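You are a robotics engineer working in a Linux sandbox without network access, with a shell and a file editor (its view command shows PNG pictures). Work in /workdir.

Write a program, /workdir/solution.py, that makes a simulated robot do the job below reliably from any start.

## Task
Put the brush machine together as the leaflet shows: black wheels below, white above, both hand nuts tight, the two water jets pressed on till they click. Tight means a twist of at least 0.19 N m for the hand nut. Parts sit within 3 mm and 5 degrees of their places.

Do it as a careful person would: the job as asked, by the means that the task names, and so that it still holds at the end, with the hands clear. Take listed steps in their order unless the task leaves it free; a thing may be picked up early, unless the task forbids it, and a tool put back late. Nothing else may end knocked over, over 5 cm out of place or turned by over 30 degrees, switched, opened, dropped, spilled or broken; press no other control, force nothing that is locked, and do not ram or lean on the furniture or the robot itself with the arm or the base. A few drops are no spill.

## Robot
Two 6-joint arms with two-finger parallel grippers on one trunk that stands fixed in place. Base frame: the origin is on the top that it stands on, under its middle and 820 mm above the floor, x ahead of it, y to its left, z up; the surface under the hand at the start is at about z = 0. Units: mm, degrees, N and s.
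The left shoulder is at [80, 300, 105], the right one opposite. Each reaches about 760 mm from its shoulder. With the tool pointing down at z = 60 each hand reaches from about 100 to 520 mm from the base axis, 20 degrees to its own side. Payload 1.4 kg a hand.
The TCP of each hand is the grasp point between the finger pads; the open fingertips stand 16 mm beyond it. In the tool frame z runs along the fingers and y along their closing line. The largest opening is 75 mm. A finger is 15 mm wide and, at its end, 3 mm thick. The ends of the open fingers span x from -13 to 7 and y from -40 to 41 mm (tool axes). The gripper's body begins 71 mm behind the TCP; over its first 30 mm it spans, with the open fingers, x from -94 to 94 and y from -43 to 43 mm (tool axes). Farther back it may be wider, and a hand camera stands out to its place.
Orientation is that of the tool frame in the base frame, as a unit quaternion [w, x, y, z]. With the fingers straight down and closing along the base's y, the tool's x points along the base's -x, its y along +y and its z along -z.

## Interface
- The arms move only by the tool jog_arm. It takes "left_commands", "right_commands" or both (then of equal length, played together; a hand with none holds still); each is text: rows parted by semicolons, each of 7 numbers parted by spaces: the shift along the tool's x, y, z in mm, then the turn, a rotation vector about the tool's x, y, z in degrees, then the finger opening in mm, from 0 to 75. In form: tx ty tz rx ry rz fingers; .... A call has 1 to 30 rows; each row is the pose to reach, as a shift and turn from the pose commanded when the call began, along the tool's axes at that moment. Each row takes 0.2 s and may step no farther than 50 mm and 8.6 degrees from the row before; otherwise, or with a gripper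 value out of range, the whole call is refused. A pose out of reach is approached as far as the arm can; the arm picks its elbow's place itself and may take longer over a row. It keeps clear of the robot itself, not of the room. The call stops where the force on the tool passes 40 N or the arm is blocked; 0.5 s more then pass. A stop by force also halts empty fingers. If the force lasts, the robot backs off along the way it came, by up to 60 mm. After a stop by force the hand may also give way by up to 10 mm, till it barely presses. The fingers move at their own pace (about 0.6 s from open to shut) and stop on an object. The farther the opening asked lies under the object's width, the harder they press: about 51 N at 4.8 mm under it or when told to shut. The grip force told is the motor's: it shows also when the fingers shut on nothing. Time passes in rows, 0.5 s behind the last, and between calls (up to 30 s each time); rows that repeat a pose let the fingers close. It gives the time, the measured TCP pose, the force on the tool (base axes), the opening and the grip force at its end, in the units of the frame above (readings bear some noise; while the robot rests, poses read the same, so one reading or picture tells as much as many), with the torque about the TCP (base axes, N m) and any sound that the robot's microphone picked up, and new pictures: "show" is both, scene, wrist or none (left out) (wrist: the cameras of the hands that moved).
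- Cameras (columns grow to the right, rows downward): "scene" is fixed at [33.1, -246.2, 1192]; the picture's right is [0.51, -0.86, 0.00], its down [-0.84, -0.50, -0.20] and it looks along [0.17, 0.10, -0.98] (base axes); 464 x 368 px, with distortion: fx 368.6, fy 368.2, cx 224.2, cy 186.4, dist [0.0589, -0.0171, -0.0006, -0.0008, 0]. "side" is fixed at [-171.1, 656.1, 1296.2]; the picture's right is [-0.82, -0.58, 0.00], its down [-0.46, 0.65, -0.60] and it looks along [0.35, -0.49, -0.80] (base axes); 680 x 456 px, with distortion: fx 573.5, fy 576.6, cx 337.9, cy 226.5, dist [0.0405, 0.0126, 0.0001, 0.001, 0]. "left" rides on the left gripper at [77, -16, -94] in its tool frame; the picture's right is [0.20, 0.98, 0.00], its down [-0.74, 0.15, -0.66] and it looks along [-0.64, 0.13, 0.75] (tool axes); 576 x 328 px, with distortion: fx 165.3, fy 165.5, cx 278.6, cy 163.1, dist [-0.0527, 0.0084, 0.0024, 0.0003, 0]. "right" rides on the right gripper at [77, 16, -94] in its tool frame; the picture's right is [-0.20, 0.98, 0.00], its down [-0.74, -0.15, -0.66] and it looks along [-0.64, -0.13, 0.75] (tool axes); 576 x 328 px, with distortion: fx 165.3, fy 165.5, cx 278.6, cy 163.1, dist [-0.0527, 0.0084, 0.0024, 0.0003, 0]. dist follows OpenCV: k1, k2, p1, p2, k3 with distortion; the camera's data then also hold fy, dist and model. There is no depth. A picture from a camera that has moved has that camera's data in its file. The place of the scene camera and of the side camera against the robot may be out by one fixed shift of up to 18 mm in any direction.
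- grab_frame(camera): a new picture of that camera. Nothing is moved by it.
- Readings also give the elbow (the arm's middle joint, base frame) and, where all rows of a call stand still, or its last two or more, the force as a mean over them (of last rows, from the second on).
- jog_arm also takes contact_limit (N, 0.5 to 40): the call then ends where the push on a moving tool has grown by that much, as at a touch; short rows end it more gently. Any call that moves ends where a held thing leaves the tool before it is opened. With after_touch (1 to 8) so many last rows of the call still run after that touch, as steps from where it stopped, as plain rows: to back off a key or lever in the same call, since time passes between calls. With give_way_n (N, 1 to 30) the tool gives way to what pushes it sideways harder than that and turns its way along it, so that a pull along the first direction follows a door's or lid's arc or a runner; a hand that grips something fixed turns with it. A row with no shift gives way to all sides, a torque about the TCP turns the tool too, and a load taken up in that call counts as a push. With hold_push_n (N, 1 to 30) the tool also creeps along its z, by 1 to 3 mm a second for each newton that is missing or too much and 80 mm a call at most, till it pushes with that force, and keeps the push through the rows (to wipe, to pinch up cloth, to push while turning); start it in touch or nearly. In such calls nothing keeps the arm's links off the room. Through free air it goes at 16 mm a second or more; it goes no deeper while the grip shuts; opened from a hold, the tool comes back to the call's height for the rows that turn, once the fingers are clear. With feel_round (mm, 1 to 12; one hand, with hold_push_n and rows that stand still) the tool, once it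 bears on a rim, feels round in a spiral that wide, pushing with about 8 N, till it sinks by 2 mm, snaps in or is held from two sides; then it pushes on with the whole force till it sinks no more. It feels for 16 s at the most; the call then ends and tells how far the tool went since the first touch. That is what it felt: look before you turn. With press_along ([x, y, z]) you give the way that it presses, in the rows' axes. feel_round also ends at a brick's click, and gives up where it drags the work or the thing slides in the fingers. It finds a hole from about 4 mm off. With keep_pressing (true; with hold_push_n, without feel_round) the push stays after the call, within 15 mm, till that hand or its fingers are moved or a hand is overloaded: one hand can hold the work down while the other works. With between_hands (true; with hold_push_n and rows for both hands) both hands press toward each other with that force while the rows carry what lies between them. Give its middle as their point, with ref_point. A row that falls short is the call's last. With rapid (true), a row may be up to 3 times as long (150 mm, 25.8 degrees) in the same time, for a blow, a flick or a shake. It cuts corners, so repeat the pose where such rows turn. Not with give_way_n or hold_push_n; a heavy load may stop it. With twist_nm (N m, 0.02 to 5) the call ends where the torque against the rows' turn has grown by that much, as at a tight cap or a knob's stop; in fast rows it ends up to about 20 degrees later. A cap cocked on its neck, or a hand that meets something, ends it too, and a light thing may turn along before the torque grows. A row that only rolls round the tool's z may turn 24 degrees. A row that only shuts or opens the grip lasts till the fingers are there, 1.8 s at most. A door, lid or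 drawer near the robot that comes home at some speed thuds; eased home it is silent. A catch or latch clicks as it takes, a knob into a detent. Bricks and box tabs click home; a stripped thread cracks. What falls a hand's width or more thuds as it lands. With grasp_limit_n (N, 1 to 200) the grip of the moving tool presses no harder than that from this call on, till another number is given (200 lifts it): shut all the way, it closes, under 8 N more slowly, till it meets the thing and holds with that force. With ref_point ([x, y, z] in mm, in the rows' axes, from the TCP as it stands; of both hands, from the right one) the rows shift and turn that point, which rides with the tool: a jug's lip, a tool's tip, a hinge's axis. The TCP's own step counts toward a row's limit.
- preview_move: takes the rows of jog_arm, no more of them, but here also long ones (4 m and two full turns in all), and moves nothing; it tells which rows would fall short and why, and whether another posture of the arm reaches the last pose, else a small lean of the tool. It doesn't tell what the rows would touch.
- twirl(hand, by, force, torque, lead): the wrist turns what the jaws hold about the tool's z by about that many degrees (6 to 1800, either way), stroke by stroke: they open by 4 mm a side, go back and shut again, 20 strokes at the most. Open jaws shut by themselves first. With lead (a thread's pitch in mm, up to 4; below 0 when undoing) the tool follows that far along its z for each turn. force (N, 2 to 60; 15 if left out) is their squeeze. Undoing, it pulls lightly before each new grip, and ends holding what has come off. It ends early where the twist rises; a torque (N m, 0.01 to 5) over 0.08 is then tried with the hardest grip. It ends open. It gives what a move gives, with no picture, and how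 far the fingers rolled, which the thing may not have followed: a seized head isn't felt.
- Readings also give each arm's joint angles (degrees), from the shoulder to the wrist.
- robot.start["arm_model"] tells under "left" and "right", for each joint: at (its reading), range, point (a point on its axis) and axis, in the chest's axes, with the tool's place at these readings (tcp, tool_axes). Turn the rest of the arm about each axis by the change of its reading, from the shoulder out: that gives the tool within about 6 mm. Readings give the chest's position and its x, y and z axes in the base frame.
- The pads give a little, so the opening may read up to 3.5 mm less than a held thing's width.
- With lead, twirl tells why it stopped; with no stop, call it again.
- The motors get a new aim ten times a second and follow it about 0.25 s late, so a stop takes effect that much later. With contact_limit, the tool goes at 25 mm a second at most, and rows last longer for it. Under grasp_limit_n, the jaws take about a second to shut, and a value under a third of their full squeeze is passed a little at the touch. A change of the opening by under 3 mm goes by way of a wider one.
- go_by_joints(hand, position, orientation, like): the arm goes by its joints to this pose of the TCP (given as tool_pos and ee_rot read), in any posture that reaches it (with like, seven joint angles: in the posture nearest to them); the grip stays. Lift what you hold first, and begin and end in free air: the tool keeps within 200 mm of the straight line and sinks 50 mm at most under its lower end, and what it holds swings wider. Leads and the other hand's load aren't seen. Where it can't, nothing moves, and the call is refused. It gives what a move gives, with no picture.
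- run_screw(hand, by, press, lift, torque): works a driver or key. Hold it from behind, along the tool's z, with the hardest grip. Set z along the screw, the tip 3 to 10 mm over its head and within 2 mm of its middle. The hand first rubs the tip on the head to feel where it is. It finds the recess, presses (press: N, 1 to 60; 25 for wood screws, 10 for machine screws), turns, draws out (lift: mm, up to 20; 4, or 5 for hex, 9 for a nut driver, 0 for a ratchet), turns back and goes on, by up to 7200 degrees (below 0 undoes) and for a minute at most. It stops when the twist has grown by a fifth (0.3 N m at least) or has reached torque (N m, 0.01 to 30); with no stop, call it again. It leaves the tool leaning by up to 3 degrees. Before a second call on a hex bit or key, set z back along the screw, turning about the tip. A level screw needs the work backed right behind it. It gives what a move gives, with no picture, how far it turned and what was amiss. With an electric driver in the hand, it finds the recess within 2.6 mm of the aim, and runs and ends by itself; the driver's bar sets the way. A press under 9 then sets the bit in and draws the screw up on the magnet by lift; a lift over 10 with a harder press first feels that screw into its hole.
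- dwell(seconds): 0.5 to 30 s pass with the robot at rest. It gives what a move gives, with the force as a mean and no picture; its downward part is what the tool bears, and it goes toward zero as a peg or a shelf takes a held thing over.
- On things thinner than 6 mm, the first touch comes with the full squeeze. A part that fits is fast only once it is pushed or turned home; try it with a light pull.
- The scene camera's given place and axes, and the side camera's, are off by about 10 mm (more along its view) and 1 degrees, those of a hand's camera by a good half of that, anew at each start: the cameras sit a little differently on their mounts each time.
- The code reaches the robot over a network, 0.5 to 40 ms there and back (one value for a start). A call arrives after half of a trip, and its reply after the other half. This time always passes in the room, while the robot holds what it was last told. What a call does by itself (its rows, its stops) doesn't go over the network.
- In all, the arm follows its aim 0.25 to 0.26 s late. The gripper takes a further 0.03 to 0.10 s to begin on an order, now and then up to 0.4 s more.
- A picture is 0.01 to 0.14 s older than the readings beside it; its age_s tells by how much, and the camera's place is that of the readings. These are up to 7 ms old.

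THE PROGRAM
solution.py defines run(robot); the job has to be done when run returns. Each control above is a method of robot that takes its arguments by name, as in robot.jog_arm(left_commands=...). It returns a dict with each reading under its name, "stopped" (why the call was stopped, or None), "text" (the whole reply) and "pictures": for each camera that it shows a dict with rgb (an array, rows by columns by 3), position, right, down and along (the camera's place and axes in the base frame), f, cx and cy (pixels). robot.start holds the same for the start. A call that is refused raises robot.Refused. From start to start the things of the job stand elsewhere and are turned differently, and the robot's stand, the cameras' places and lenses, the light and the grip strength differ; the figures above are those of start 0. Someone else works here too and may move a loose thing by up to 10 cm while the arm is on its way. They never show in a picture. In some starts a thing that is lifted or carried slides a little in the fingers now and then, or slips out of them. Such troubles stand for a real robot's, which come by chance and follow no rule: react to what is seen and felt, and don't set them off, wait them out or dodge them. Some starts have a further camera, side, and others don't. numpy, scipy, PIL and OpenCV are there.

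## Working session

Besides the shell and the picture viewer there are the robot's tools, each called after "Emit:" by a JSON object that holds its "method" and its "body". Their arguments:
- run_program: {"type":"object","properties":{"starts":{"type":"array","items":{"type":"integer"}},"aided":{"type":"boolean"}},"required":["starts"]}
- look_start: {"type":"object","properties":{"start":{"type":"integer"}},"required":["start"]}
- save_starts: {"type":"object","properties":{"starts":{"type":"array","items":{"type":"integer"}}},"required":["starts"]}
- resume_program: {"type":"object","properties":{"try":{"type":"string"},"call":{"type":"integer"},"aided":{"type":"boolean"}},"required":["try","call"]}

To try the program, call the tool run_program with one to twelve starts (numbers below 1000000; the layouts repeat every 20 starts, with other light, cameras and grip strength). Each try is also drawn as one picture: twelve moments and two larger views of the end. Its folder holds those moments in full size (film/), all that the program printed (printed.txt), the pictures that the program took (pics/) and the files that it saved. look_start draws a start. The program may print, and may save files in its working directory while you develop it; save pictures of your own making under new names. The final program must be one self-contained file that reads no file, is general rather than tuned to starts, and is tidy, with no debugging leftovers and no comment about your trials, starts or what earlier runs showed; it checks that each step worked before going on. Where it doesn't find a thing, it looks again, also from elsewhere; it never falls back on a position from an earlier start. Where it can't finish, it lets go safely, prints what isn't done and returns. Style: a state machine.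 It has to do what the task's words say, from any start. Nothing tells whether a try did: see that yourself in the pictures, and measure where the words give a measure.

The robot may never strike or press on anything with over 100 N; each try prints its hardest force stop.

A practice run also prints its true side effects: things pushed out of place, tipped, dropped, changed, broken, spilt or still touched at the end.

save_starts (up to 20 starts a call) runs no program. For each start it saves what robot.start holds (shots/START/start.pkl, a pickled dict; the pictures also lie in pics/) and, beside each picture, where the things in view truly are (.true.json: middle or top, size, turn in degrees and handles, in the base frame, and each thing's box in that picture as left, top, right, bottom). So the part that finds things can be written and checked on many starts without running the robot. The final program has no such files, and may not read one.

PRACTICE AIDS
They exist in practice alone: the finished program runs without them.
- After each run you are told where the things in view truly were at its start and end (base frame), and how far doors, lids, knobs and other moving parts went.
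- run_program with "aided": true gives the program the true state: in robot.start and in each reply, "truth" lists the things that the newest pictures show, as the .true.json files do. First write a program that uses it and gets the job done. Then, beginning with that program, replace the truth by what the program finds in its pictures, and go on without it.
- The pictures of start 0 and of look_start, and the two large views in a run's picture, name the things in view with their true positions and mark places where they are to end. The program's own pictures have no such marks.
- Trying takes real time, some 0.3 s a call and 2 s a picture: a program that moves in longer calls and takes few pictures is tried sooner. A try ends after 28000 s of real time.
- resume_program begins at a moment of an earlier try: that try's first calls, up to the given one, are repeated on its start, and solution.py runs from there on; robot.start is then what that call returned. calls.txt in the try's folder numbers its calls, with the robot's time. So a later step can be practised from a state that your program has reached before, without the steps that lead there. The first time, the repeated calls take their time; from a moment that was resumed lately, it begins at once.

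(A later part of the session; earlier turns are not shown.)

```bash
cd /workdir && cat src/e_arm.py src/f_world.py
```

```text
# ---------------------------------------------------------------------------
# An arm: where it truly is, and how to move it in spite of its soft, sticky joints
# ---------------------------------------------------------------------------

FRICTION = np.array([0.45, 0.68, 0.9, 1.0, 0.68, 0.67])   # degrees that a moving joint trails its aim
STIFFNESS = np.array([80, 80, 80, 10, 10, 10])            # N m per radian
SWAY = np.repeat([1.5, -1.35, 1.2, -1.05, 0.9, -0.75, 0.6], 2)
ROW_MM, ROW_DEGREES, CALL_ROWS = 45.0, 7.5, 30
CAMERA_SPOT, CAMERA_ROOM = (77, 0, -94), 82.0             # the robot keeps its camera so far from its upper arm

# An arm's errors, as (mean, sigma): joint offsets, sag, the tool's seat, the stand, link lengths, gear play,
# and a drift for what these leave over, which fades as the arm moves on.
ARM_ERRORS = np.array(
    [(0, 0.4)] * 3 + [(0, 1.5)] * 2 + [(0, 4.0)]
    + [(0.06, 0.06)] * 2 + [(0.35, 0.6)] * 2
    + [(3.8, 2.8), (0, 2.8), (-1.5, 2.8)] + [(0, 0.3)] * 3
    + [(0, 4.0)] * 3 + [(0, 0.8), (-1.1, 0.8), (0, 0.8)]
    + [(0, 0.5)] * 3
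    + [(0.14, 0.08)] + [(0, 0.08)] * 3 + [(0.08, 0.08)] * 2
    + [(0, 0.7)] * 3 + [(0, 0.15)] * 3)


class Trouble(Exception):
    """A step did not go as it should."""


class Lost(Trouble):
    """A thing is not where it was thought to be."""

    def __init__(self, thing, words):
        super().__init__(f"the {thing.kind.name} {words}")
        self.thing = thing


class Chain:
    """The six turning joints of an arm, as the robot describes them."""

    def __init__(self, start, side):
        model = start["arm_model"][side]
        chest = from_axes(start["chest position"], start["chest axes"])
        self.turning = [n for n, (low, high) in enumerate(model["range"]) if high > low]
        self.rest, self.limits, points, axes = (np.array(model[key], float)[self.turning]
                                                for key in ("at", "range", "point", "axis"))
        self.points = apply(chest, points)
        self.axes = axes @ chest[:3, :3].T / np.linalg.norm(axes, axis=1, keepdims=True)
        self.tool = chest @ from_axes(model["tcp"], model["tool_axes"])

    def frames(self, angles):
        """The tool's pose, and a point and the direction of each joint's axis."""
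        turned, points, axes = np.eye(4), np.zeros((6, 3)), np.zeros((6, 3))
        for n, (point, axis, angle) in enumerate(zip(self.points, self.axes, angles - self.rest)):
            points[n], axes[n] = apply(turned, point), turned[:3, :3] @ axis
            joint = pose(turn=axis * angle)
            joint[:3, 3] = point - joint[:3, :3] @ point
            turned = turned @ joint
        return turned @ self.tool, points, axes

    def forward(self, angles):
        return self.frames(angles)[0]

    def jacobian(self, angles):
        tool, points, axes = self.frames(angles)
        return np.vstack([np.radians(np.cross(axes, tool[:3, 3] - points)).T, axes.T])

    def solve(self, goal, angles, model=None):
        """The angles, from these on, at which the model of the arm has the tool at the goal; or None."""
        weights = np.array([1, 1, 1, 3.5, 3.5, 3.5])
        for _ in range(25):
            miss = gap(goal, (model or self.forward)(angles)) * weights
            if norm(miss) < 0.03:
                return angles
            slope = self.jacobian(angles) * weights[:, None]
            step = np.linalg.solve(slope.T @ slope + 0.005 * np.eye(6), slope.T @ miss)
            angles = angles + step * min(1, 25 / np.abs(step).max())
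        return None

    def refined(self, angles, tool):
        """The joints' coarse readings, brought into line with the finer reading of the tool's pose."""
        weights = np.array([1, 1, 1, 1.5, 1.5, 1.5])
        slope = self.jacobian(angles) * weights[:, None]
        return angles + np.linalg.solve(slope.T @ slope + np.eye(6), slope.T @ (gap(tool, self.forward(angles)) * weights))

    def leeway(self, angles):
        """Degrees to the nearest joint limit, or to where the hand's camera would meet the upper arm."""
        if angles is None:
            return -90.0
        tool, points, _ = self.frames(angles)
        camera, upper = apply(tool, CAMERA_SPOT) - points[1], points[2] - points[1]
        apart = norm(camera - upper * np.clip(camera @ upper / (upper @ upper), 0, 1))
        return min((angles - self.limits[:, 0]).min(), (self.limits[:, 1] - angles).min(), (apart - CAMERA_ROOM) / 3)


class Arm:
    def __init__(self, robot, side, belief):
        self.robot, self.side, self.belief = robot, side, belief
        self.chain = Chain(robot.start, side)
        self.stand = self.chain.points[0] * (1, 1, 0)
        self.rest_pose = leaning((330, 1.4 * self.stand[1], 230), 0, 35)
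        self.errors = ARM_ERRORS[:, 0].copy()
        self.slot = belief.enrol(self, ARM_ERRORS[:, 1])
        self.droop = np.array([0, 0.12, 0.15, 0, 0, 0])
        self.heard, self.in_step = "", False
        self.opening, self.held, self.angles, self.aim = FULL_OPENING, None, self.chain.rest, self.chain.rest
        self.take_reading(robot.start)
        self.aim, self.commanded = self.angles, self.chain.forward(self.angles)
        self.stated_mount = inverse(self.commanded) @ View(robot.start["pictures"][side]).stated
        self.camera = Thing(belief, None, self.stated_mount, (5, 3, 5, 0.5, 0.5, 0.5), self)

    # Where it is

    def take_reading(self, reply):
        w, x, y, z = reply[f"{self.side}_ee_rot"]
        measured = pose(reply[f"{self.side}_tool_pos"], Rotation.from_quat([x, y, z, w]).as_rotvec(degrees=True))
        self.take_pose(measured, np.array(reply[f"{self.side}_joint angles"], float)[self.chain.turning])
        self.width = reply[f"{self.side}_grip_width"]
        self.heard += str(reply.get("heard") or "")
        self.stopped = reply.get("stopped") or next((key for key in reply if "out of reach" in key), None)
        self.reply = reply

    def take_pose(self, measured, rough):
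        angles = self.chain.refined(rough, measured)
        kept = np.exp(-(norm(angles - self.angles) + 0.3) / 12)
        drift = slice(self.slot.stop - 6, self.slot.stop)
        rows = self.belief.blank()
        rows[:, drift] = kept * np.eye(6)
        self.belief.carry(drift, rows, (1 - kept ** 2) * spread(*ARM_ERRORS[-6:, 1]))
        self.errors[-6:] *= kept
        self.angles = angles

    def error_slopes(self, angles, trailing):
        """The tool's pose with the joint offsets alone, and how each of the arm's errors steps it."""
        tool, points, axes = self.chain.frames(angles + self.errors[:6])
        joints = np.vstack([np.radians(np.cross(axes, tool[:3, 3] - points)).T, axes.T])
        masses = np.array([0, 1.4, 1.0, 0.45, 0, 0.7])
        centres = np.vstack([points[0], (points[1:3] + points[2:4]) / 2, points[4], points[4], points[5] + 45 * tool[:3, 2]])
        arms = np.triu(np.ones((6, 6)))[..., None] * (centres - points[:, None]) * masses[:, None]
        load = (np.cross(arms.sum(1), (0, 0, -0.0098)) * axes).sum(1)
        links = np.diff(points[1:5], axis=0)
        lengths = np.vstack([links.T / np.linalg.norm(links, axis=1), np.zeros((3, 3))])
        return tool, np.hstack([joints, (joints * load)[:, 1:5], step_axes(tool), lever(tool[:3, 3] - self.stand),
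                                lengths, joints * np.tanh(3 * trailing), np.eye(6)])

    def place(self, angles=None):
        """The tool's true pose as far as it is known: now, or at rest at other angles."""
        trailing = self.angles - self.aim - self.droop if angles is None else 0
        tool, slopes = self.error_slopes(self.angles if angles is None else angles, trailing)
        return nudged(tool, slopes[:, 6:] @ self.errors[6:])

    def rows(self):
        rows = self.belief.blank()
        rows[:, self.slot] = self.error_slopes(self.angles, self.angles - self.aim - self.droop)[1]
        return rows

    def correct(self, step):
        self.errors += step

    def bodies(self):
        """The hand as (shape, pose) pairs in tool axes."""
        return [(FINGERS[side], pose((0, side * self.width / 2, 0))) for side in FINGERS] + [(PALM, pose())]

    def level(self):
        """Axes at the TCP, given in the tool's, whose y is the closing line and whose z points up."""
        up = self.place()[2]
        return pose(turn=(0, np.degrees(np.arctan2(up[0], up[2])), 0))

    # What it reaches

    def bearing(self, position):
        return np.degrees(np.arctan2(*(position[:2] - self.stand[:2])[::-1]))

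    def angles_for(self, goal, near=None):
        if near is None:
            bearing, (base, roll) = self.bearing(goal[:3, 3]), np.sign(self.chain.axes[[0, 5], 2])
            near = np.array([base * bearing, 25, 85, 50, 90, roll * np.clip(wrap(heading(goal) - bearing), -90, 90)])
        return self.chain.solve(goal, near, self.place)

    def eased(self, tool):
        """A nearby pose as it is, or leaning about the TCP as little as the arm's reach asks."""
        leans = sorted(grid(span(12, 3), span(12, 3)), key=norm)
        tools = (nudged(tool, (0, 0, 0, *lean, 0)) for lean in leans)
        return next((leant for leant in tools if self.chain.leeway(self.angles_for(leant, self.angles)) > 0), tool)

    def way(self, goals):
        """The angles that lead through these nearby poses."""
        path = [self.angles]
        for goal in goals:
            path.append(self.angles_for(goal, path[-1]))
            if self.chain.leeway(path[-1]) < min(-1, self.chain.leeway(self.angles)):
                raise Trouble(f"the {self.side} arm cannot reach")
        return path[1:]

    # Moving

    def command(self, aims, opening=None, **options):
        """Send these joint aims, row by row. Tells whether all of them were played."""
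        self.opening = self.opening if opening is None else opening
        targets, last = [], self.aim
        for aim in np.clip(aims, *self.chain.limits.T):
            way = gap(self.chain.forward(aim), self.chain.forward(last))
            count = int(max(norm(way[:3]) / ROW_MM, norm(way[3:]) / ROW_DEGREES) * 1.05) + 1
            targets += list(np.linspace(last, aim, count + 1)[1:])
            last = aim
        for first in range(0, len(targets), CALL_ROWS):
            batch = targets[first:first + CALL_ROWS]
            steps = [inverse(self.commanded) @ self.chain.forward(aim) for aim in batch]
            rows = "; ".join(" ".join(f"{value:.3f}" for value in (*step[:3, 3], *turn_of(step), self.opening))
                             for step in steps)
            self.take_reading(self.robot.jog_arm(**{f"{self.side}_commands": rows}, **options))
            self.aim = self.angles if self.stopped else batch[-1]
            self.commanded = self.chain.forward(self.aim)
            if self.stopped:
                self.in_step = False
                return False
        return True

    def follow(self, path, opening=None, push=0.0, sway=False, **limits):
        """Move through these angles, leading each joint by its friction, by the load and by a downward push.

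        Swaying at the end, ever less and the joints against each other, leaves each at rest on its aim.
        """
        lift = np.degrees(0.001) * ((self.held.kind.weight if self.held else 0) - push)
        aims, last, lead = [], self.angles, np.zeros(6)
        for angles in path:
            step, last = angles - last, angles
            lead = np.clip(lead + step / 0.15, -1, 1)
            jacobian = self.chain.jacobian(angles)
            rest = angles - self.droop + np.degrees(jacobian[2] * lift / STIFFNESS)
            aims.append(rest + FRICTION * lead)
        aims += aims[-1:] * (1 if np.abs(step).max() < 1.5 else 2)
        if sway:
            signs = min(grid(*[(1, -1)] * 6), key=lambda signs: norm(jacobian[:3] @ (signs * FRICTION)))
            aims += [rest + signs * FRICTION * share for share in (*SWAY, 0)]
        if not self.command(aims, opening, **limits) and not (limits and "torque" in self.stopped):
            raise Trouble(f"the {self.side} arm was stopped: {self.stopped}")

    def move(self, goal, pace=25.0, **options):
        """Go straight to the goal, at about so many mm a row. Tells the angles aimed at."""
        start = self.place(self.angles)
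        step = gap(goal, start)
        count = int(max(norm(step[:3]) / pace, norm(step[3:]) / 5)) + 1
        path = self.way(nudged(start, step * (n + 1) / count) for n in range(count))
        self.follow(path, **options)
        return path[-1]

    def settle(self, goal, within=1.0, tries=3):
        """Come to rest at the goal, in free air, and learn how far the joints hang off their aims there."""
        for _ in range(tries):
            self.synchronise()
            angles = self.move(goal, pace=8, sway=True)
            miss = self.angles - angles
            if np.abs(miss).max() > 1.5:
                self.in_step = False
            else:
                self.droop = np.clip(self.droop + miss * np.where(np.abs(miss) > 0.35, 0.8, 0.5), -FRICTION, FRICTION)
            if norm(gap(goal, self.place())[:3]) < within:
                break

    def fingers(self, opening):
        self.command([self.aim] * 2, opening)

    def synchronise(self):
        """Make certain, if there is any doubt, what pose the robot counts the next rows from."""
        if self.in_step:
            return
        goal, like = self.chain.forward(self.angles), np.zeros(len(self.reply[f"{self.side}_joint angles"]))
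        like[self.chain.turning] = self.angles
        x, y, z, w = Rotation.from_matrix(goal[:3, :3]).as_quat().tolist()
        self.aim, self.commanded, self.in_step = self.angles, goal, True
        with contextlib.suppress(self.robot.Refused):
            self.take_reading(self.robot.go_by_joints(hand=self.side, position=goal[:3, 3].tolist(),
                                                      orientation=[w, x, y, z], like=like.tolist()))


# ---------------------------------------------------------------------------
# The bench: what is known to be on it, how to look at it and how to get about on it
# ---------------------------------------------------------------------------

FAR_EDGE = 550.0                                   # nothing is looked for or carried beyond this x
SHELF = (360.0, 600.0)                             # x and z beyond both of which the shelf hangs
POLE_RADIUS = 75.0                                 # the camera pole stands at the origin
SHAPE_DOUBT = spread(0.2, 0.2, 0.2, 0.15, 0.15, 0.15)
SEEN, RECOGNISED = 0.5, 0.6                        # share of the outline that shows a known thing, and a new one
SLIDE = (1.2, 0.1, 4, 0.1, 4, 0.1)                 # how a part may slide between the fingers: mostly down, and turning
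CAMERA_BOX = grid(*[both(18)] * 3)
FINGER_POINTS = {side: np.vstack([body.filling(9) for body in FINGERS[side]]) for side in FINGERS}
PALM_POINTS = np.vstack([body.filling(16) for body in PALM])


def resting(kind, sideways, upward=0.3):
    """The sigmas of a thing that stands upright. The guard has some play in its clips."""
    turn = np.degrees(sideways / kind.reach) if kind.symmetry else 0.1
    return sideways, sideways, upward, 0.15, 1.5 if kind is GUARD else 0.15, turn


class Bench:
    def __init__(self, robot):
        self.robot, self.belief = robot, Belief()
        self.left, self.right = (Arm(robot, side, self.belief) for side in ("left", "right"))
        self.things, self.machine = [], None

    def of_kind(self, kind):
        return [thing for thing in self.things if thing.kind is kind]

    def add(self, kind, placed, sigmas):
        self.things.append(Thing(self.belief, kind, placed, sigmas))
        return self.things[-1]

    def other(self, arm):
        return self.left if arm is self.right else self.right

    # Looking

    def picture(self, arm):
        view = View(self.robot.grab_frame(camera=arm.side)["pictures"][arm.side])
        arm.take_pose(view.stated @ inverse(arm.stated_mount), arm.angles)
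        return view

    def hands_in_view(self, arm):
        """The arm's own fingers and palm, then those of the other, as (shape, pose) pairs in the camera's axes."""
        other = inverse(arm.camera.place()) @ self.other(arm).place()
        pairs = [(shape, inverse(arm.camera.pose) @ placed) for shape, placed in arm.bodies()]
        return pairs + [(shape, other @ placed) for shape, placed in self.other(arm).bodies() if other[2, 3] > 150]

    def setup(self, arm, things):
        """The things as (shape, pose) pairs in the camera's axes, their rows, and their covariance there."""
        poses, rows = zip(*(thing.seen_from(arm.camera) for thing in things))
        rows = np.vstack(rows)
        pairs = [(thing.kind.shape, placed) for thing, placed in zip(things, poses)]
        return pairs, rows, self.belief.expected(rows, block_diag(*[SHAPE_DOUBT] * len(things)))

    def align(self, arm, view, things, scene):
        """Bring the belief roughly onto the picture, moving the things as one."""
        pairs, rows, expected = self.setup(arm, things)
        back = inverse(pairs[0][1])
        edges = joined([edges._replace(points=apply(back @ placed, edges.points),
                                       outward=edges.outward @ (back @ placed)[:3, :3].T)
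                        for edges, (_, placed) in zip(outlines(view, pairs, scene, 5), pairs)])
        if len(edges.points) > 10:
            self.belief.learn(rows[:6], expected[:6, :6], best_step(view, edges, pairs[0][1], expected[:6, :6]))

    def measure(self, arm, view, things, scene):
        """Fit the things to the picture, and learn from those that are found. Gives each one's support."""
        support = {}
        while things:
            pairs, rows, expected = self.setup(arm, things)
            result = fit(view, pairs, expected, scene)
            support.update({thing: share for thing, share, count in zip(things, result.support, result.counts) if count > 8})
            missed = [n for n, thing in enumerate(things) if support.get(thing, 1) < 0.7 * SEEN]
            if not missed:
                self.belief.learn(rows, expected, result.steps, result.covariance)
                break
            scene = scene + [pairs[n] for n in missed]
            things = [thing for n, thing in enumerate(things) if n not in missed]
        return support

    def in_sight(self, arm, view):
        """The things in the picture, but for the guard in the camera's own hand, which shows only its edge."""
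        back = inverse(arm.camera.place())
        near = [(thing, apply(back @ thing.place(), thing.kind.points)) for thing in self.things
                if not (thing.kind is GUARD and thing is arm.held)]
        return [thing for thing, points in near
                if (view.holds(view.pixels(points)) & (points[:, 2] > 20) & (points[:, 2] < 380)).any()]

    def around(self, arm, view, thing):
        """All else that the picture may show, as (shape, pose) pairs."""
        others = [other for other in self.in_sight(arm, view) if other is not thing]
        return self.hands_in_view(arm) + [(other.kind.shape, other.seen_from(arm.camera)[0]) for other in others]

    def retrace(self, arm, view, part):
        """Follow a held part if the picture shows that it has slid in the fingers."""
        scene = self.around(arm, view, part)
        pairs, rows, expected = self.setup(arm, [part])
        (shape, placed), = pairs
        edges = outline(view, shape, placed, scene, 4)
        if len(edges.points) < 10:
            return False
        turned = step_axes(placed @ inverse(part.pose))
        wide = expected + turned @ part.play(SLIDE, part.parent.level()) @ turned.T
        step = best_step(view, edges, placed, wide)
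        stayed, moved = fit(view, pairs, expected, scene), fit(view, [(shape, nudged(placed, step))], wide, scene)
        if moved.support[0] < max(stayed.support[0] + 0.1, 0.9 * SEEN):
            return False
        part.loosen(SLIDE, part.parent.level())
        self.belief.learn(rows, wide, step + moved.steps)
        return True

    def look(self, arm, lead=None, view=None):
        """Take a picture and learn from it. A leading thing is first searched for within its whole doubt."""
        view = view or self.picture(arm)
        for thing in self.in_sight(arm, view):
            if isinstance(thing.parent, Arm):
                self.retrace(arm, view, thing)
        if lead:
            self.align(arm, view, [lead], self.around(arm, view, lead))
        return view, self.measure(arm, view, self.in_sight(arm, view), self.hands_in_view(arm))

    def calibrate_camera(self, arm):
        """Find where the camera sits on the hand, from the fingers at several openings."""
        fingers = [Thing(self.belief, Kind("finger", FINGERS[side], None, None), pose(), [0.1] * 6, arm) for side in FINGERS]
        for opening in (FULL_OPENING, 45, 20, FULL_OPENING):
            arm.fingers(opening)
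            view = self.picture(arm)
            for finger, (_, placed) in zip(fingers, arm.bodies()):
                finger.restart(placed, [0.1] * 6, arm)
            self.align(arm, view, fingers, self.hands_in_view(arm)[2:])
            support = self.measure(arm, view, fingers, self.hands_in_view(arm)[2:])
        if min(support.get(finger, 0) for finger in fingers) < SEEN:
            raise Trouble(f"the {arm.side} camera does not show its fingers")

    # Finding

    def free_spots(self, kind, centre, half, levels):
        """Places for the kind around the centre that no known thing takes up."""
        step = np.clip(kind.reach / 10, 2.5, 7)
        spots = grid(centre[0] + span(half, step), centre[1] + span(half, step), levels)
        spots = spots[(spots[:, 0] > 80) & (spots[:, 0] < FAR_EDGE + 10 - kind.points[:, :2].max(0).min())]
        for thing in self.things:
            local = np.abs(apply(inverse(thing.place()), spots)[:, :2])
            if thing.kind.symmetry == 180:
                outside = (local - thing.kind.points[:, :2].max(0)).max(1)
            else:
                outside = np.linalg.norm(local, axis=1) - thing.kind.reach
            spots = spots[(outside > 0.6 * kind.points[:, :2].max(0).min()) | isinstance(thing.parent, Arm)]
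        return spots

    def sighting(self, arm, view, kind, spots):
        """The upright pose, on one of the spots, at which the arm's picture shows a thing of the kind; or None."""
        camera, hands = arm.camera.place(), self.hands_in_view(arm)
        back = inverse(camera)
        scene = hands + [(thing.kind.shape, back @ thing.place()) for thing in self.in_sight(arm, view)]
        depth = apply(back, spots)[:, 2]
        spots = spots[(depth > 30) & (depth < 300) & view.holds(view.pixels(apply(back, spots)), -20)]
        if not len(spots):
            return None
        doubt = step_axes(back) @ spread(*resting(kind, 4, 2)) @ step_axes(back).T + spread(0, 0, 0, 0.5, 0.5, 0.5)
        best, best_support = None, RECOGNISED
        for placed in itertools.islice(candidates(view, camera, kind, spots, view.uncovered(hands)), 4):
            result = fit(view, [(kind.shape, back @ placed)], doubt, scene, (3, 2, 1, 1))
            whole = outline(view, kind.shape, back @ placed, whole=True).weight.sum()
            support = result.support[0] * min(1, result.counts[0] / whole / 0.65)
            if support > best_support:
                found = camera @ nudged(back @ placed, result.steps)
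                best, best_support = upright((*found[:2, 3], placed[2, 3]), yaw_of(found)), support
        return best

    def find(self, arm, view, kind, centre, half, levels=(BOARD,)):
        """Look for one more thing of the kind in the arm's picture, around the centre."""
        placed = self.sighting(arm, view, kind, self.free_spots(kind, centre, half, levels))
        return None if placed is None else self.add(kind, placed, resting(kind, 5, 0.3 if len(levels) == 1 else 8))

    def find_on_guide(self, arm, view, step):
        """Look for the step's part on the machine, anywhere between its seat and the mouth of its guide."""
        frame = self.machine.place()
        beside = span(2 + step.kind.reach / 12, 2)
        spots = apply(frame, step.seat + grid(beside, beside, np.arange(0, step.mouth + 3, 2)))
        placed = self.sighting(arm, view, step.kind, spots)
        if placed is None:
            return None
        part = self.add(step.kind, placed, [1] * 6)
        part.restart(inverse(frame) @ placed, resting(step.kind, 1, 1.5), self.machine)
        return part

    def find_machine(self, view):
        """The machine's rough place from a camera that overlooks the bench."""
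        spots = grid(np.arange(150, FAR_EDGE, 6), span(500, 6), (BOARD + DECK_HEIGHT,))
        for placed in candidates(view, view.stated, MACHINE, spots, view.uncovered([])):
            self.machine = self.machine or self.add(MACHINE, placed, [1] * 6)
            self.machine.restart(placed, (15, 15, 0.3, 0.1, 0.1, 3))
            return True
        return False

    # Getting about

    def bulk(self, arm, width=None, laden=True):
        """Points all over the hand and what it holds, in tool axes."""
        width = arm.width if width is None else width
        points = [FINGER_POINTS[side] + (0, side * width / 2, 0) for side in FINGERS]
        points += [PALM_POINTS, apply(arm.camera.pose, CAMERA_BOX)]
        if arm.held and laden:
            points.append(apply(arm.held.pose, arm.held.kind.points))
        return np.vstack(points)

    def clearance(self, points, ignored=()):
        """The least distance from these points to the things on the bench, up to 30 mm."""
        least = 30.0
        for thing in self.things:
            if thing in ignored or isinstance(thing.parent, Arm):
                continue
            local = apply(inverse(thing.place()), points)
            low, high = thing.kind.points.min(0) - 37, thing.kind.points.max(0) + 37
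            local = local[((local > low) & (local < high)).all(1)]
            for body in thing.kind.solids if len(local) else ():
                near = local[np.linalg.norm(local - body.centre, axis=1) < body.radius + least]
                if len(near):
                    least = min(least, body.distance(near).min())
        return least

    def room(self, bulk, tool):
        """Clearance for travelling: from the things, the boards, the far edge, the shelf and the pole."""
        points = apply(tool, bulk)
        return min(self.clearance(points), points[:, 2].min() - BOARD, FAR_EDGE + 25 - points[:, 0].max(),
                   (SHELF - points[:, ::2]).max(1).min(), np.linalg.norm(points[:, :2], axis=1).min() - POLE_RADIUS)

    @staticmethod
    def raised(arm, angles, height, inward):
        """Angles for the tool above where these have it and drawn in, leaning out as far as its reach asks."""
        tool = arm.place(angles)
        outward = upright(yaw=arm.bearing(tool[:3, 3]))
        for lean, more in sorted(grid(range(0, 41, 8), (0, 30, 60, 100)), key=lambda way: way[0] + way[1] / 2):
            step = step_axes(outward) @ (-inward - more, 0, max(height - tool[2, 3], 0), 0, -lean, 0)
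            via = arm.angles_for(nudged(tool, step), angles)
            if arm.chain.leeway(via) > 2:
                return via
        return None

    def travel(self, arm, goal, opening=None):
        """Take the hand through free air to the goal, rising over what is in the way."""
        arm.synchronise()
        end = arm.angles_for(goal)
        if arm.chain.leeway(end) < 0:
            raise Trouble(f"the {arm.side} arm cannot reach")
        bulk = self.bulk(arm, max(arm.width, opening or 0))
        ends = [arm.place(), goal]
        rooms = [self.room(bulk, tool) for tool in ends]
        ways = grid(np.arange(min(tool[2, 3] for tool in ends), 430, 25), (0, 70, 140), (0, 50, 100))
        for height, inward, rise in sorted(ways[ways[:, 2] <= ways[:, 1]], key=lambda way: way @ (1, 2, 1)):
            vias = [self.raised(arm, arm.angles, min(ends[0][2, 3] + rise, height), 0), self.raised(arm, arm.angles, height, inward),
                    self.raised(arm, end, height, inward), self.raised(arm, end, min(goal[2, 3] + rise, height), 0)]
            vias = vias if rise else vias[1:3]
            if any(via is None for via in vias):
                continue
            path = [angles for first, last in itertools.pairwise([arm.angles, *vias, end])
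                    for angles in np.linspace(first, last, int(np.abs(last - first).max() / 4) + 2)[1:]]
            if min(map(arm.chain.leeway, path)) < min(0, arm.chain.leeway(arm.angles)):
                continue
            if all(self.room(bulk, tool) > min(20, *(room - 3 + norm(tool[:3, 3] - at[:3, 3]) / 6 for room, at in zip(rooms, ends)))
                   for tool in map(arm.place, path)):
                arm.follow(path, opening)
                return
        raise Trouble(f"no free way for the {arm.side} arm")

    def park(self, arm):
        if norm(gap(arm.rest_pose, arm.place())[:3]) > 25:
            self.travel(arm, arm.rest_pose)

    def view_from(self, arm, position, yaw, pitch, lead=None):
        """Look from there, with the hand as much higher as the things ask and leaning as much more as its reach does."""
        bulk = self.bulk(arm)
        tools = (leaning(np.add(position, (0, 0, rise)), yaw, more) for rise in range(0, 160, 20) for more in range(pitch, 65, 5))
        tool = next((tool for tool in tools if self.room(bulk, tool) > 15 and arm.chain.leeway(arm.angles_for(tool)) > 2), None)
        if tool is not None:
            self.travel(arm, tool)
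        return self.look(arm, lead)
```

```bash
cd /workdir && cat src/g_plan.py src/h_hand.py
```

```text
# ---------------------------------------------------------------------------
# The leaflet, and the choice of arm and grasp for each of its steps
# ---------------------------------------------------------------------------

# A step: the part's seat on the machine and, counted up from there, the height at which the part
# meets what guides it and the height down to which it goes without force.
Step = namedtuple("Step", "kind seat mouth end")
Plan = namedtuple("Plan", "part arm grasp direct")
RELAY_COST = 25
STOPOVERS = [(x, 222) for x in (-130, -90, -50, 10, 70)]     # in the machine's axes


def leaflet():
    steps = [Step(PAN, (0, 0, 0), SHAFT_TOP, 0), Step(SOLE, (0, 0, PAN_FLOOR), FENCE_TOP - PAN_FLOOR, 1.5)]
    steps += [Step(JET, (NIPPLE_X, side * NIPPLE_Y, NIPPLE_FOOT), NIPPLE_TOP - NIPPLE_FOOT, 4) for side in (1, -1)]
    level = COLLAR_TOP
    for kind, height in ((BLACK_WHEEL, 34), (SPACER, 14), (WHITE_WHEEL, 34), (DISC, 9), (NUT, 22)):
        steps += [Step(kind, (0, side * SHAFT_Y, level), SHAFT_TOP - level, 10 * (kind is NUT)) for side in (1, -1)]
        level += height
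    return steps + [Step(GUARD, (POST_X, 0, 0), POST_TOP, 0)]


def lifting(kind, height):
    """The step that lifts a part. The guard also leans toward the robot as it rises, or the wrist could not follow."""
    return np.array([0, 0, height, 0, -np.clip(height / 5 - 5, 0, 8) * (kind is GUARD), 0])


def hover_height(kind):
    """How far over their grasp the fingertips clear the part."""
    return kind.height - kind.grip_level + 16


class Planner:
    def __init__(self, bench):
        self.bench = bench

    def best_of(self, arm, tools, bulk, lift, ignored=()):
        """The cost and the best of the tool poses that is in reach, there and after the lift, and clear of things."""
        options = [(abs(wrap(heading(tool) - arm.bearing(tool[:3, 3]))) / 15, tool) for tool in tools]
        best = np.inf, None
        for cost, tool in sorted(options, key=lambda option: option[0]):
            if cost >= min(best[0], 8.5):
                break
            postures = [arm.angles_for(at) for at in (tool, nudged(tool, lift))]
            leeway = min(map(arm.chain.leeway, postures))
            if leeway > 2:
                room = self.bench.clearance(apply(tool, bulk), ignored)
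                stretch = max(abs(angles[2] - 100) - 45 for angles in postures)
                cost += max(12 - room, 0) + 0.5 * max(12 - leeway, 0) + 0.6 * max(stretch, 0)
                if room > 1 and cost < best[0]:
                    best = cost, tool
        return best

    def grasp_for(self, arm, part, pitch, placed=None):
        """The cost and the tool's pose in the part's axes of the best way to take it, where it is or at that pose."""
        kind, placed = part.kind, part.place() if placed is None else placed
        if kind is GUARD:
            grasps = [upright(yaw=yaw) @ leaning((-85, 0, kind.grip_level), 0, pitch) @ pose(-TOE) for yaw in (90, -90)]
        else:
            grasps = [upright(yaw=yaw) @ leaning((-3.5, 0, kind.grip_level), 0, pitch) @ pose(-HEEL)
                      for yaw in np.arange(0, 360, kind.symmetry or 15)]
        hand = self.bench.bulk(arm, kind.opening)
        cost, tool = self.best_of(arm, [placed @ grasp for grasp in grasps], hand[hand[:, 2] < -20] if part.parent else hand,
                                  lifting(kind, 45), [part])
        return cost, None if tool is None else inverse(placed) @ tool

    def landing_for(self, arm, kind, grasp, placed, rise):
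        """The cost and the part's pose of the best way to put it, so grasped, in this place."""
        tools = [placed @ upright(yaw=yaw) @ grasp for yaw in np.arange(0, 360, kind.symmetry or 10)]
        hand = self.bench.bulk(arm, kind.opening, laden=False)
        cost, tool = self.best_of(arm, tools, hand[hand[:, 2] < -20], lifting(kind, rise))
        return cost, None if tool is None else tool @ inverse(grasp)

    def seat_for(self, arm, step, grasp):
        return self.landing_for(arm, step.kind, grasp, self.bench.machine.place() @ pose(step.seat), step.mouth + 15)

    def stopover_for(self, arm, part, grasp):
        """The best free place on the bare table for the part, so grasped, to wait for the right arm; or None."""
        bench, kind = self.bench, part.kind
        best = np.inf, None
        for x, y in STOPOVERS:
            spot = upright((*apply(bench.machine.place(), (x, y, 0))[:2], TABLE), 90)
            if bench.clearance(apply(spot, kind.points), [part]) > 15:
                cost, placed = self.landing_for(arm, kind, grasp, spot, 40)
                if cost < best[0]:
                    cost += 2 * self.grasp_for(bench.right, part, kind.pitches[0], placed)[0]
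                    cost += (30 - bench.clearance(apply(spot, 1.5 * kind.points), [part])) / 10
                    best = min(best, (cost, placed), key=lambda option: option[0])
        return best[1]

    def stroke_for(self, arm, step, grasp):
        """The first and the last yaw on the machine of the longest clockwise stroke with a nut so grasped."""
        bench, runs = self.bench, [[]]
        hand = bench.bulk(arm, NUT.width + 20, laden=False)
        for yaw in np.arange(130, -131, -5) - heading(grasp):
            tool = bench.machine.place() @ upright(step.seat, yaw) @ grasp
            if (min(arm.chain.leeway(arm.angles_for(shifted(tool, z=rise))) for rise in (0, step.end + 2)) > 3
                    and bench.clearance(apply(tool, hand[hand[:, 2] < -20])) > 6):
                runs[-1].append(yaw)
            else:
                runs.append([])
        run = max(runs, key=len)
        if len(run) < 16:
            raise Trouble("there is no room to turn the hand nut")
        spare = max(len(run) - 25, 0) // 2
        return run[spare], run[-1 - spare]

    def plan(self, step, parts, relays):
        """Which of the parts to take for the step, with which arm and grasp, and whether that arm also mounts it.

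        Else the part is first stood at a stopover, which is done less readily the more often it has been.
        """
        left, right = self.bench.left, self.bench.right
        plans, relay_cost = [], RELAY_COST * (1 + 2 * relays)
        for part, arm, (rank, pitch) in itertools.product(parts, (right, left), enumerate(step.kind.pitches)):
            cost, grasp = self.grasp_for(arm, part, pitch)
            if grasp is not None and (arm is right or step.kind not in (NUT, GUARD)):
                cost += rank + 5 * (arm is left) + (0 if part.parent else self.seat_for(arm, step, grasp)[0])
                plans.append((cost, Plan(part, arm, grasp, True)))
        if min((cost for cost, _ in plans), default=np.inf) > relay_cost and step.kind is not GUARD:
            for part, arm, (rank, pitch) in itertools.product(parts, (left, right), enumerate((14, 22, 30, 6))):
                cost, grasp = self.grasp_for(arm, part, pitch)
                if grasp is not None and not part.parent and self.stopover_for(arm, part, grasp) is not None:
                    plans.append((relay_cost + cost + rank, Plan(part, arm, grasp, False)))
        cost, plan = min(plans, key=lambda option: option[0], default=(np.inf, None))
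        if cost == np.inf:
            raise Lost(parts[0], "cannot be taken from where it seems to be")
        return plan
# ---------------------------------------------------------------------------
# A hand at work. A seat is a part's pose in the machine's axes; heights are counted up from it.
# ---------------------------------------------------------------------------

STAGE = 12.0                 # mm of one go toward a contact; the soft joints keep the push of so much small
MOST_STROKES = 60
TIGHT = 0.55                 # N m as read, with the wrist's own friction


class Hand:
    def __init__(self, bench, arm):
        self.bench, self.arm = bench, arm
        self.watcher = None

    # Taking hold and letting go

    def holding(self, placed):
        """The tool's pose that has the held part at this one."""
        return placed @ inverse(self.arm.held.pose)

    def gripping(self):
        return self.arm.held is not None and self.arm.width > self.arm.held.kind.width / 3

    def grip(self, part, grasp):
        bench, arm, kind = self.bench, self.arm, part.kind
        hover = hover_height(kind)
        bench.travel(arm, self.above(part, grasp, hover + 6), kind.opening)
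        arm.settle(self.above(part, grasp, hover), within=3, tries=2)
        part.loosen(resting(kind, 2, 0))
        if bench.look(arm, part)[1].get(part, 0) < SEEN:
            raise Lost(part, "is not where it was")
        for height in np.linspace(hover, 2, int(hover / 20) + 2)[1:]:
            arm.move(self.above(part, grasp, height), pace=5)
            self.check_depth(part, grasp, height + 12)
        if bench.look(arm)[1].get(part, 1) < 0.5 * SEEN:
            raise Lost(part, "is not between the fingers")
        arm.settle(self.above(part, grasp, 0), within=1.3)
        self.check_depth(part, grasp, 5)
        arm.fingers(0)
        if not -5 < arm.width - kind.width < 4:
            raise Trouble(f"the fingers did not close on the {kind.name}")
        part.hand_to(arm)
        arm.held = part
        part.pose[1, 3] -= apply(part.pose, grasp[:3, 3])[1]
        part.loosen((1.0, 0.3, 0.3, 0.3, 0.7, 1.0 if kind.symmetry else 0), arm.level())
        bench.look(arm)

    def check_depth(self, part, grasp, height):
        if self.arm.place()[2, 3] > self.above(part, grasp, height)[2, 3]:
            raise Trouble(f"the fingers do not get down to the {part.kind.name}")

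    @staticmethod
    def above(part, grasp, height):
        """The tool's pose this far over the grasp, level even if the part is not."""
        tool = upright(yaw=yaw_of(part.place())) @ grasp
        tool[:3, 3] = apply(part.place(), grasp[:3, 3])
        return nudged(tool, lifting(part.kind, height))

    def raised(self, placed, height):
        """The tool's pose that has the held part this far over that one."""
        return self.holding(nudged(placed, lifting(self.arm.held.kind, height)))

    def lift(self):
        part = self.arm.held
        self.arm.move(self.raised(part.place(), 45 if part.kind is GUARD else 30), pace=8)

    def check_hold(self):
        """See that the held part is still in the fingers, and how it sits there."""
        part = self.arm.held
        if self.gripping():
            part.loosen((0.5, 0.1, 0.5, 0.1, 0.5, 0.1), self.arm.level())
            eyes = [self.watcher, self.arm] if self.watcher else [self.arm]
            support = [self.bench.look(eye)[1] for eye in eyes]
            if max((shares[part] for shares in support if part in shares), default=1) > 0.6 * SEEN:
                return support[-1]
        raise Trouble(f"the {part.kind.name} has slipped")

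    def let_go(self):
        part = self.arm.held
        part.hand_to(None)
        self.arm.held = None
        self.arm.fingers(part.kind.opening)
        return part

    def draw_back(self, kind):
        """Take the open fingers up and back from a part."""
        arm = self.arm
        arm.move(arm.eased(nudged(arm.place(), lifting(kind, hover_height(kind) - 6))), pace=8)
        if kind is not GUARD:
            arm.move(arm.eased(shifted(arm.place(), *apply(upright(yaw=heading(arm.place())), (-30, 0, 8)))))

    def set_down(self, placed):
        arm, part = self.arm, self.arm.held
        self.bench.travel(arm, self.raised(placed, 45))
        self.check_hold()
        arm.settle(self.raised(placed, 30 if part.kind is GUARD else 9), within=2, tries=2)
        arm.move(self.raised(placed, -2.5), pace=3)
        self.let_go()
        part.restart(upright((*part.pose[:2, 3], placed[2, 3]), yaw_of(part.pose)), resting(part.kind, 3, 2))
        self.draw_back(part.kind)

    # Fitting

    def over(self, seat, height):
        return self.holding(self.bench.machine.place() @ nudged(seat, lifting(self.arm.held.kind, height)))

    def height(self, seat):
        return (inverse(self.bench.machine.place() @ seat) @ self.arm.held.place())[2, 3]

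    def line_up(self, seat, height):
        """Hold the part still at this height, in line with its seat as the camera sees it."""
        for tolerance in (1.0, 1.1, 1.4, 1.4):
            self.arm.settle(self.over(seat, height), within=0.8, tries=2)
            self.check_hold()
            miss = gap(self.over(seat, height) @ self.arm.held.pose, self.arm.held.place())
            if norm(miss[:2]) < tolerance and abs(miss[2]) < 2.5:
                break

    def lower(self, seat, height, push=0.0):
        """Take the part toward this height, and tell how far above it it ends."""
        self.arm.move(self.over(seat, height), pace=3, push=push)
        return self.height(seat) - height

    def stir(self, seat, radius):
        """Circle with the part, bearing down lightly, so that it finds its way."""
        centre, shares = self.over(seat, self.height(seat) - 0.5), np.arange(1, 25) / 24
        sizes = radius * np.minimum(np.minimum(3 * shares, 1), 6 * (1 - shares))
        circle = (shifted(centre, size * np.cos(angle), size * np.sin(angle)) for size, angle in zip(sizes, 6 * np.pi * shares))
        self.arm.follow(self.arm.way(circle), push=2 + radius)
        self.lower(seat, self.height(seat))

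    def check_guide(self, seat):
        """Refuse to go on with a part that has been turned aside, or is deeper than its seat."""
        part = self.arm.held
        miss = gap(part.place(), self.bench.machine.place() @ seat)
        if part.kind.aside(miss) > 7 or miss[2] < -4.5:
            raise Trouble(f"the {part.kind.name} has missed its guide")

    def sink(self, seat, end):
        """Lower the part to this height, stage by stage, and stir it free where it catches."""
        radii = [2, 3.5, 2, 5, 3.5]
        while self.height(seat) > end + (2 if len(radii) > 3 else 3.5):
            goal = max(self.height(seat) - STAGE, end - 1)
            if self.lower(seat, goal) > 3 and self.lower(seat, goal, push=2) > 3:
                self.lower(seat, self.height(seat))
                self.check_hold()
                self.check_guide(seat)
                if not radii:
                    raise Trouble(f"the {self.arm.held.kind.name} does not go down")
                if self.height(seat) > end + 2:
                    self.stir(seat, radii.pop(0))

    def withdraw(self, seat, height):
        """Take the part back up to this height. Tells whether it came."""
        while self.height(seat) < height - 5:
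            start = self.height(seat)
            for pull in (0, 4, 8):
                self.lower(seat, min(start + STAGE, height), -pull)
                if self.height(seat) > start + 3:
                    break
            else:
                self.lower(seat, self.height(seat))
                return False
        return True

    def press(self, seat):
        """Press a jet on till it clicks. One that made no sound has to stand a light pull."""
        for push in (7, 11, 15, 20):
            if "snap" not in self.arm.heard:
                self.check_guide(seat)
                self.lower(seat, self.height(seat) - 1, push)
        self.lower(seat, self.height(seat) + 0.5)
        if "snap" not in self.arm.heard:
            self.check_hold()
            if abs(self.height(seat)) > 2.5 or self.lower(seat, 1, push=-5) > 1.5:
                raise Trouble("the water jet does not click on")
            self.lower(seat, self.height(seat) - 0.5)

    # Screwing. The nut counts as a part of the machine, and the hand goes by the shaft.

    def twist(self):
        """The torque against a clockwise turn."""
        return self.arm.reply[f"{self.arm.side}_wrist_torque"][2]

    def swing(self, nut, grasp, first, last, pace, sink=0.0, **options):
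        """Turn the hand about the shaft, from the first yaw on the machine to the last."""
        yaws = np.linspace(first, last, int(np.ceil(abs(last - first) / pace)) + 1)[1:]
        centre = nut.pose[:3, 3] - (0, 0, sink)
        self.arm.follow(self.arm.way(self.bench.machine.place() @ upright(centre, yaw) @ grasp for yaw in yaws), **options)

    def hand_yaw(self, grasp):
        return yaw_of(inverse(self.bench.machine.place()) @ self.arm.place() @ inverse(grasp))

    def screw(self, step, first, last):
        """Turn the held nut down, stroke by stroke, till it is tight. The fingers end open."""
        bench, arm, nut = self.bench, self.arm, self.arm.held
        grasp, heights = inverse(nut.pose), []
        yaw = first + wrap(self.hand_yaw(grasp) - first)
        nut.restart(upright(np.add(step.seat, (0, 0, self.height(pose(step.seat)))), yaw), resting(NUT, 0.3, 1), bench.machine)
        arm.held = None
        for _ in range(MOST_STROKES):
            heights.append(nut.pose[2, 3] - step.seat[2])
            if heights[-1] < -4 or (len(heights) > 16 and heights[-16] - heights[-1] < 1):
                break
            self.swing(nut, grasp, yaw, min(last, yaw - 1), 7 if heights[-1] > 2 else 3.5, 0.5, push=3.5, twist_nm=0.7 * TIGHT)
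            tight = arm.stopped and wrap(self.hand_yaw(grasp) - last) > 12 and self.tighten(nut, grasp)
            turned = wrap(self.hand_yaw(grasp) - yaw)
            yaw += turned
            self.swing(nut, grasp, yaw, yaw - 0.1, 7)
            arm.fingers(NUT.opening + 4)
            nut.pose = upright(nut.pose[:3, 3] + (0, 0, turned / 360 * THREAD_PITCH), yaw)
            nut.loosen((0, 0, 0.5, 0, 0, 5))
            if tight:
                return
            arm.synchronise()
            next_grip = min(yaw + NUT.symmetry * ((first + 16 - yaw) // NUT.symmetry), first)
            self.swing(nut, grasp, yaw, next_grip + 0.1, 7)
            yaw = next_grip
            bench.look(arm, nut)
            arm.fingers(0)
            if not -5 < arm.width - NUT.width < 5:
                raise Lost(nut, "is not on its shaft")
        raise Trouble("the hand nut does not run down its thread")

    def tighten(self, nut, grasp):
        """Turn on in small steps, reading the twist at rest. Tells whether the nut stands the full twist."""
        yaws = self.hand_yaw(grasp) - np.arange(0, 16, 1.5)
        for start, end in itertools.pairwise(yaws):
            self.swing(nut, grasp, start, end, 2, push=1)
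            if self.twist() > TIGHT:
                return True
        return False
```

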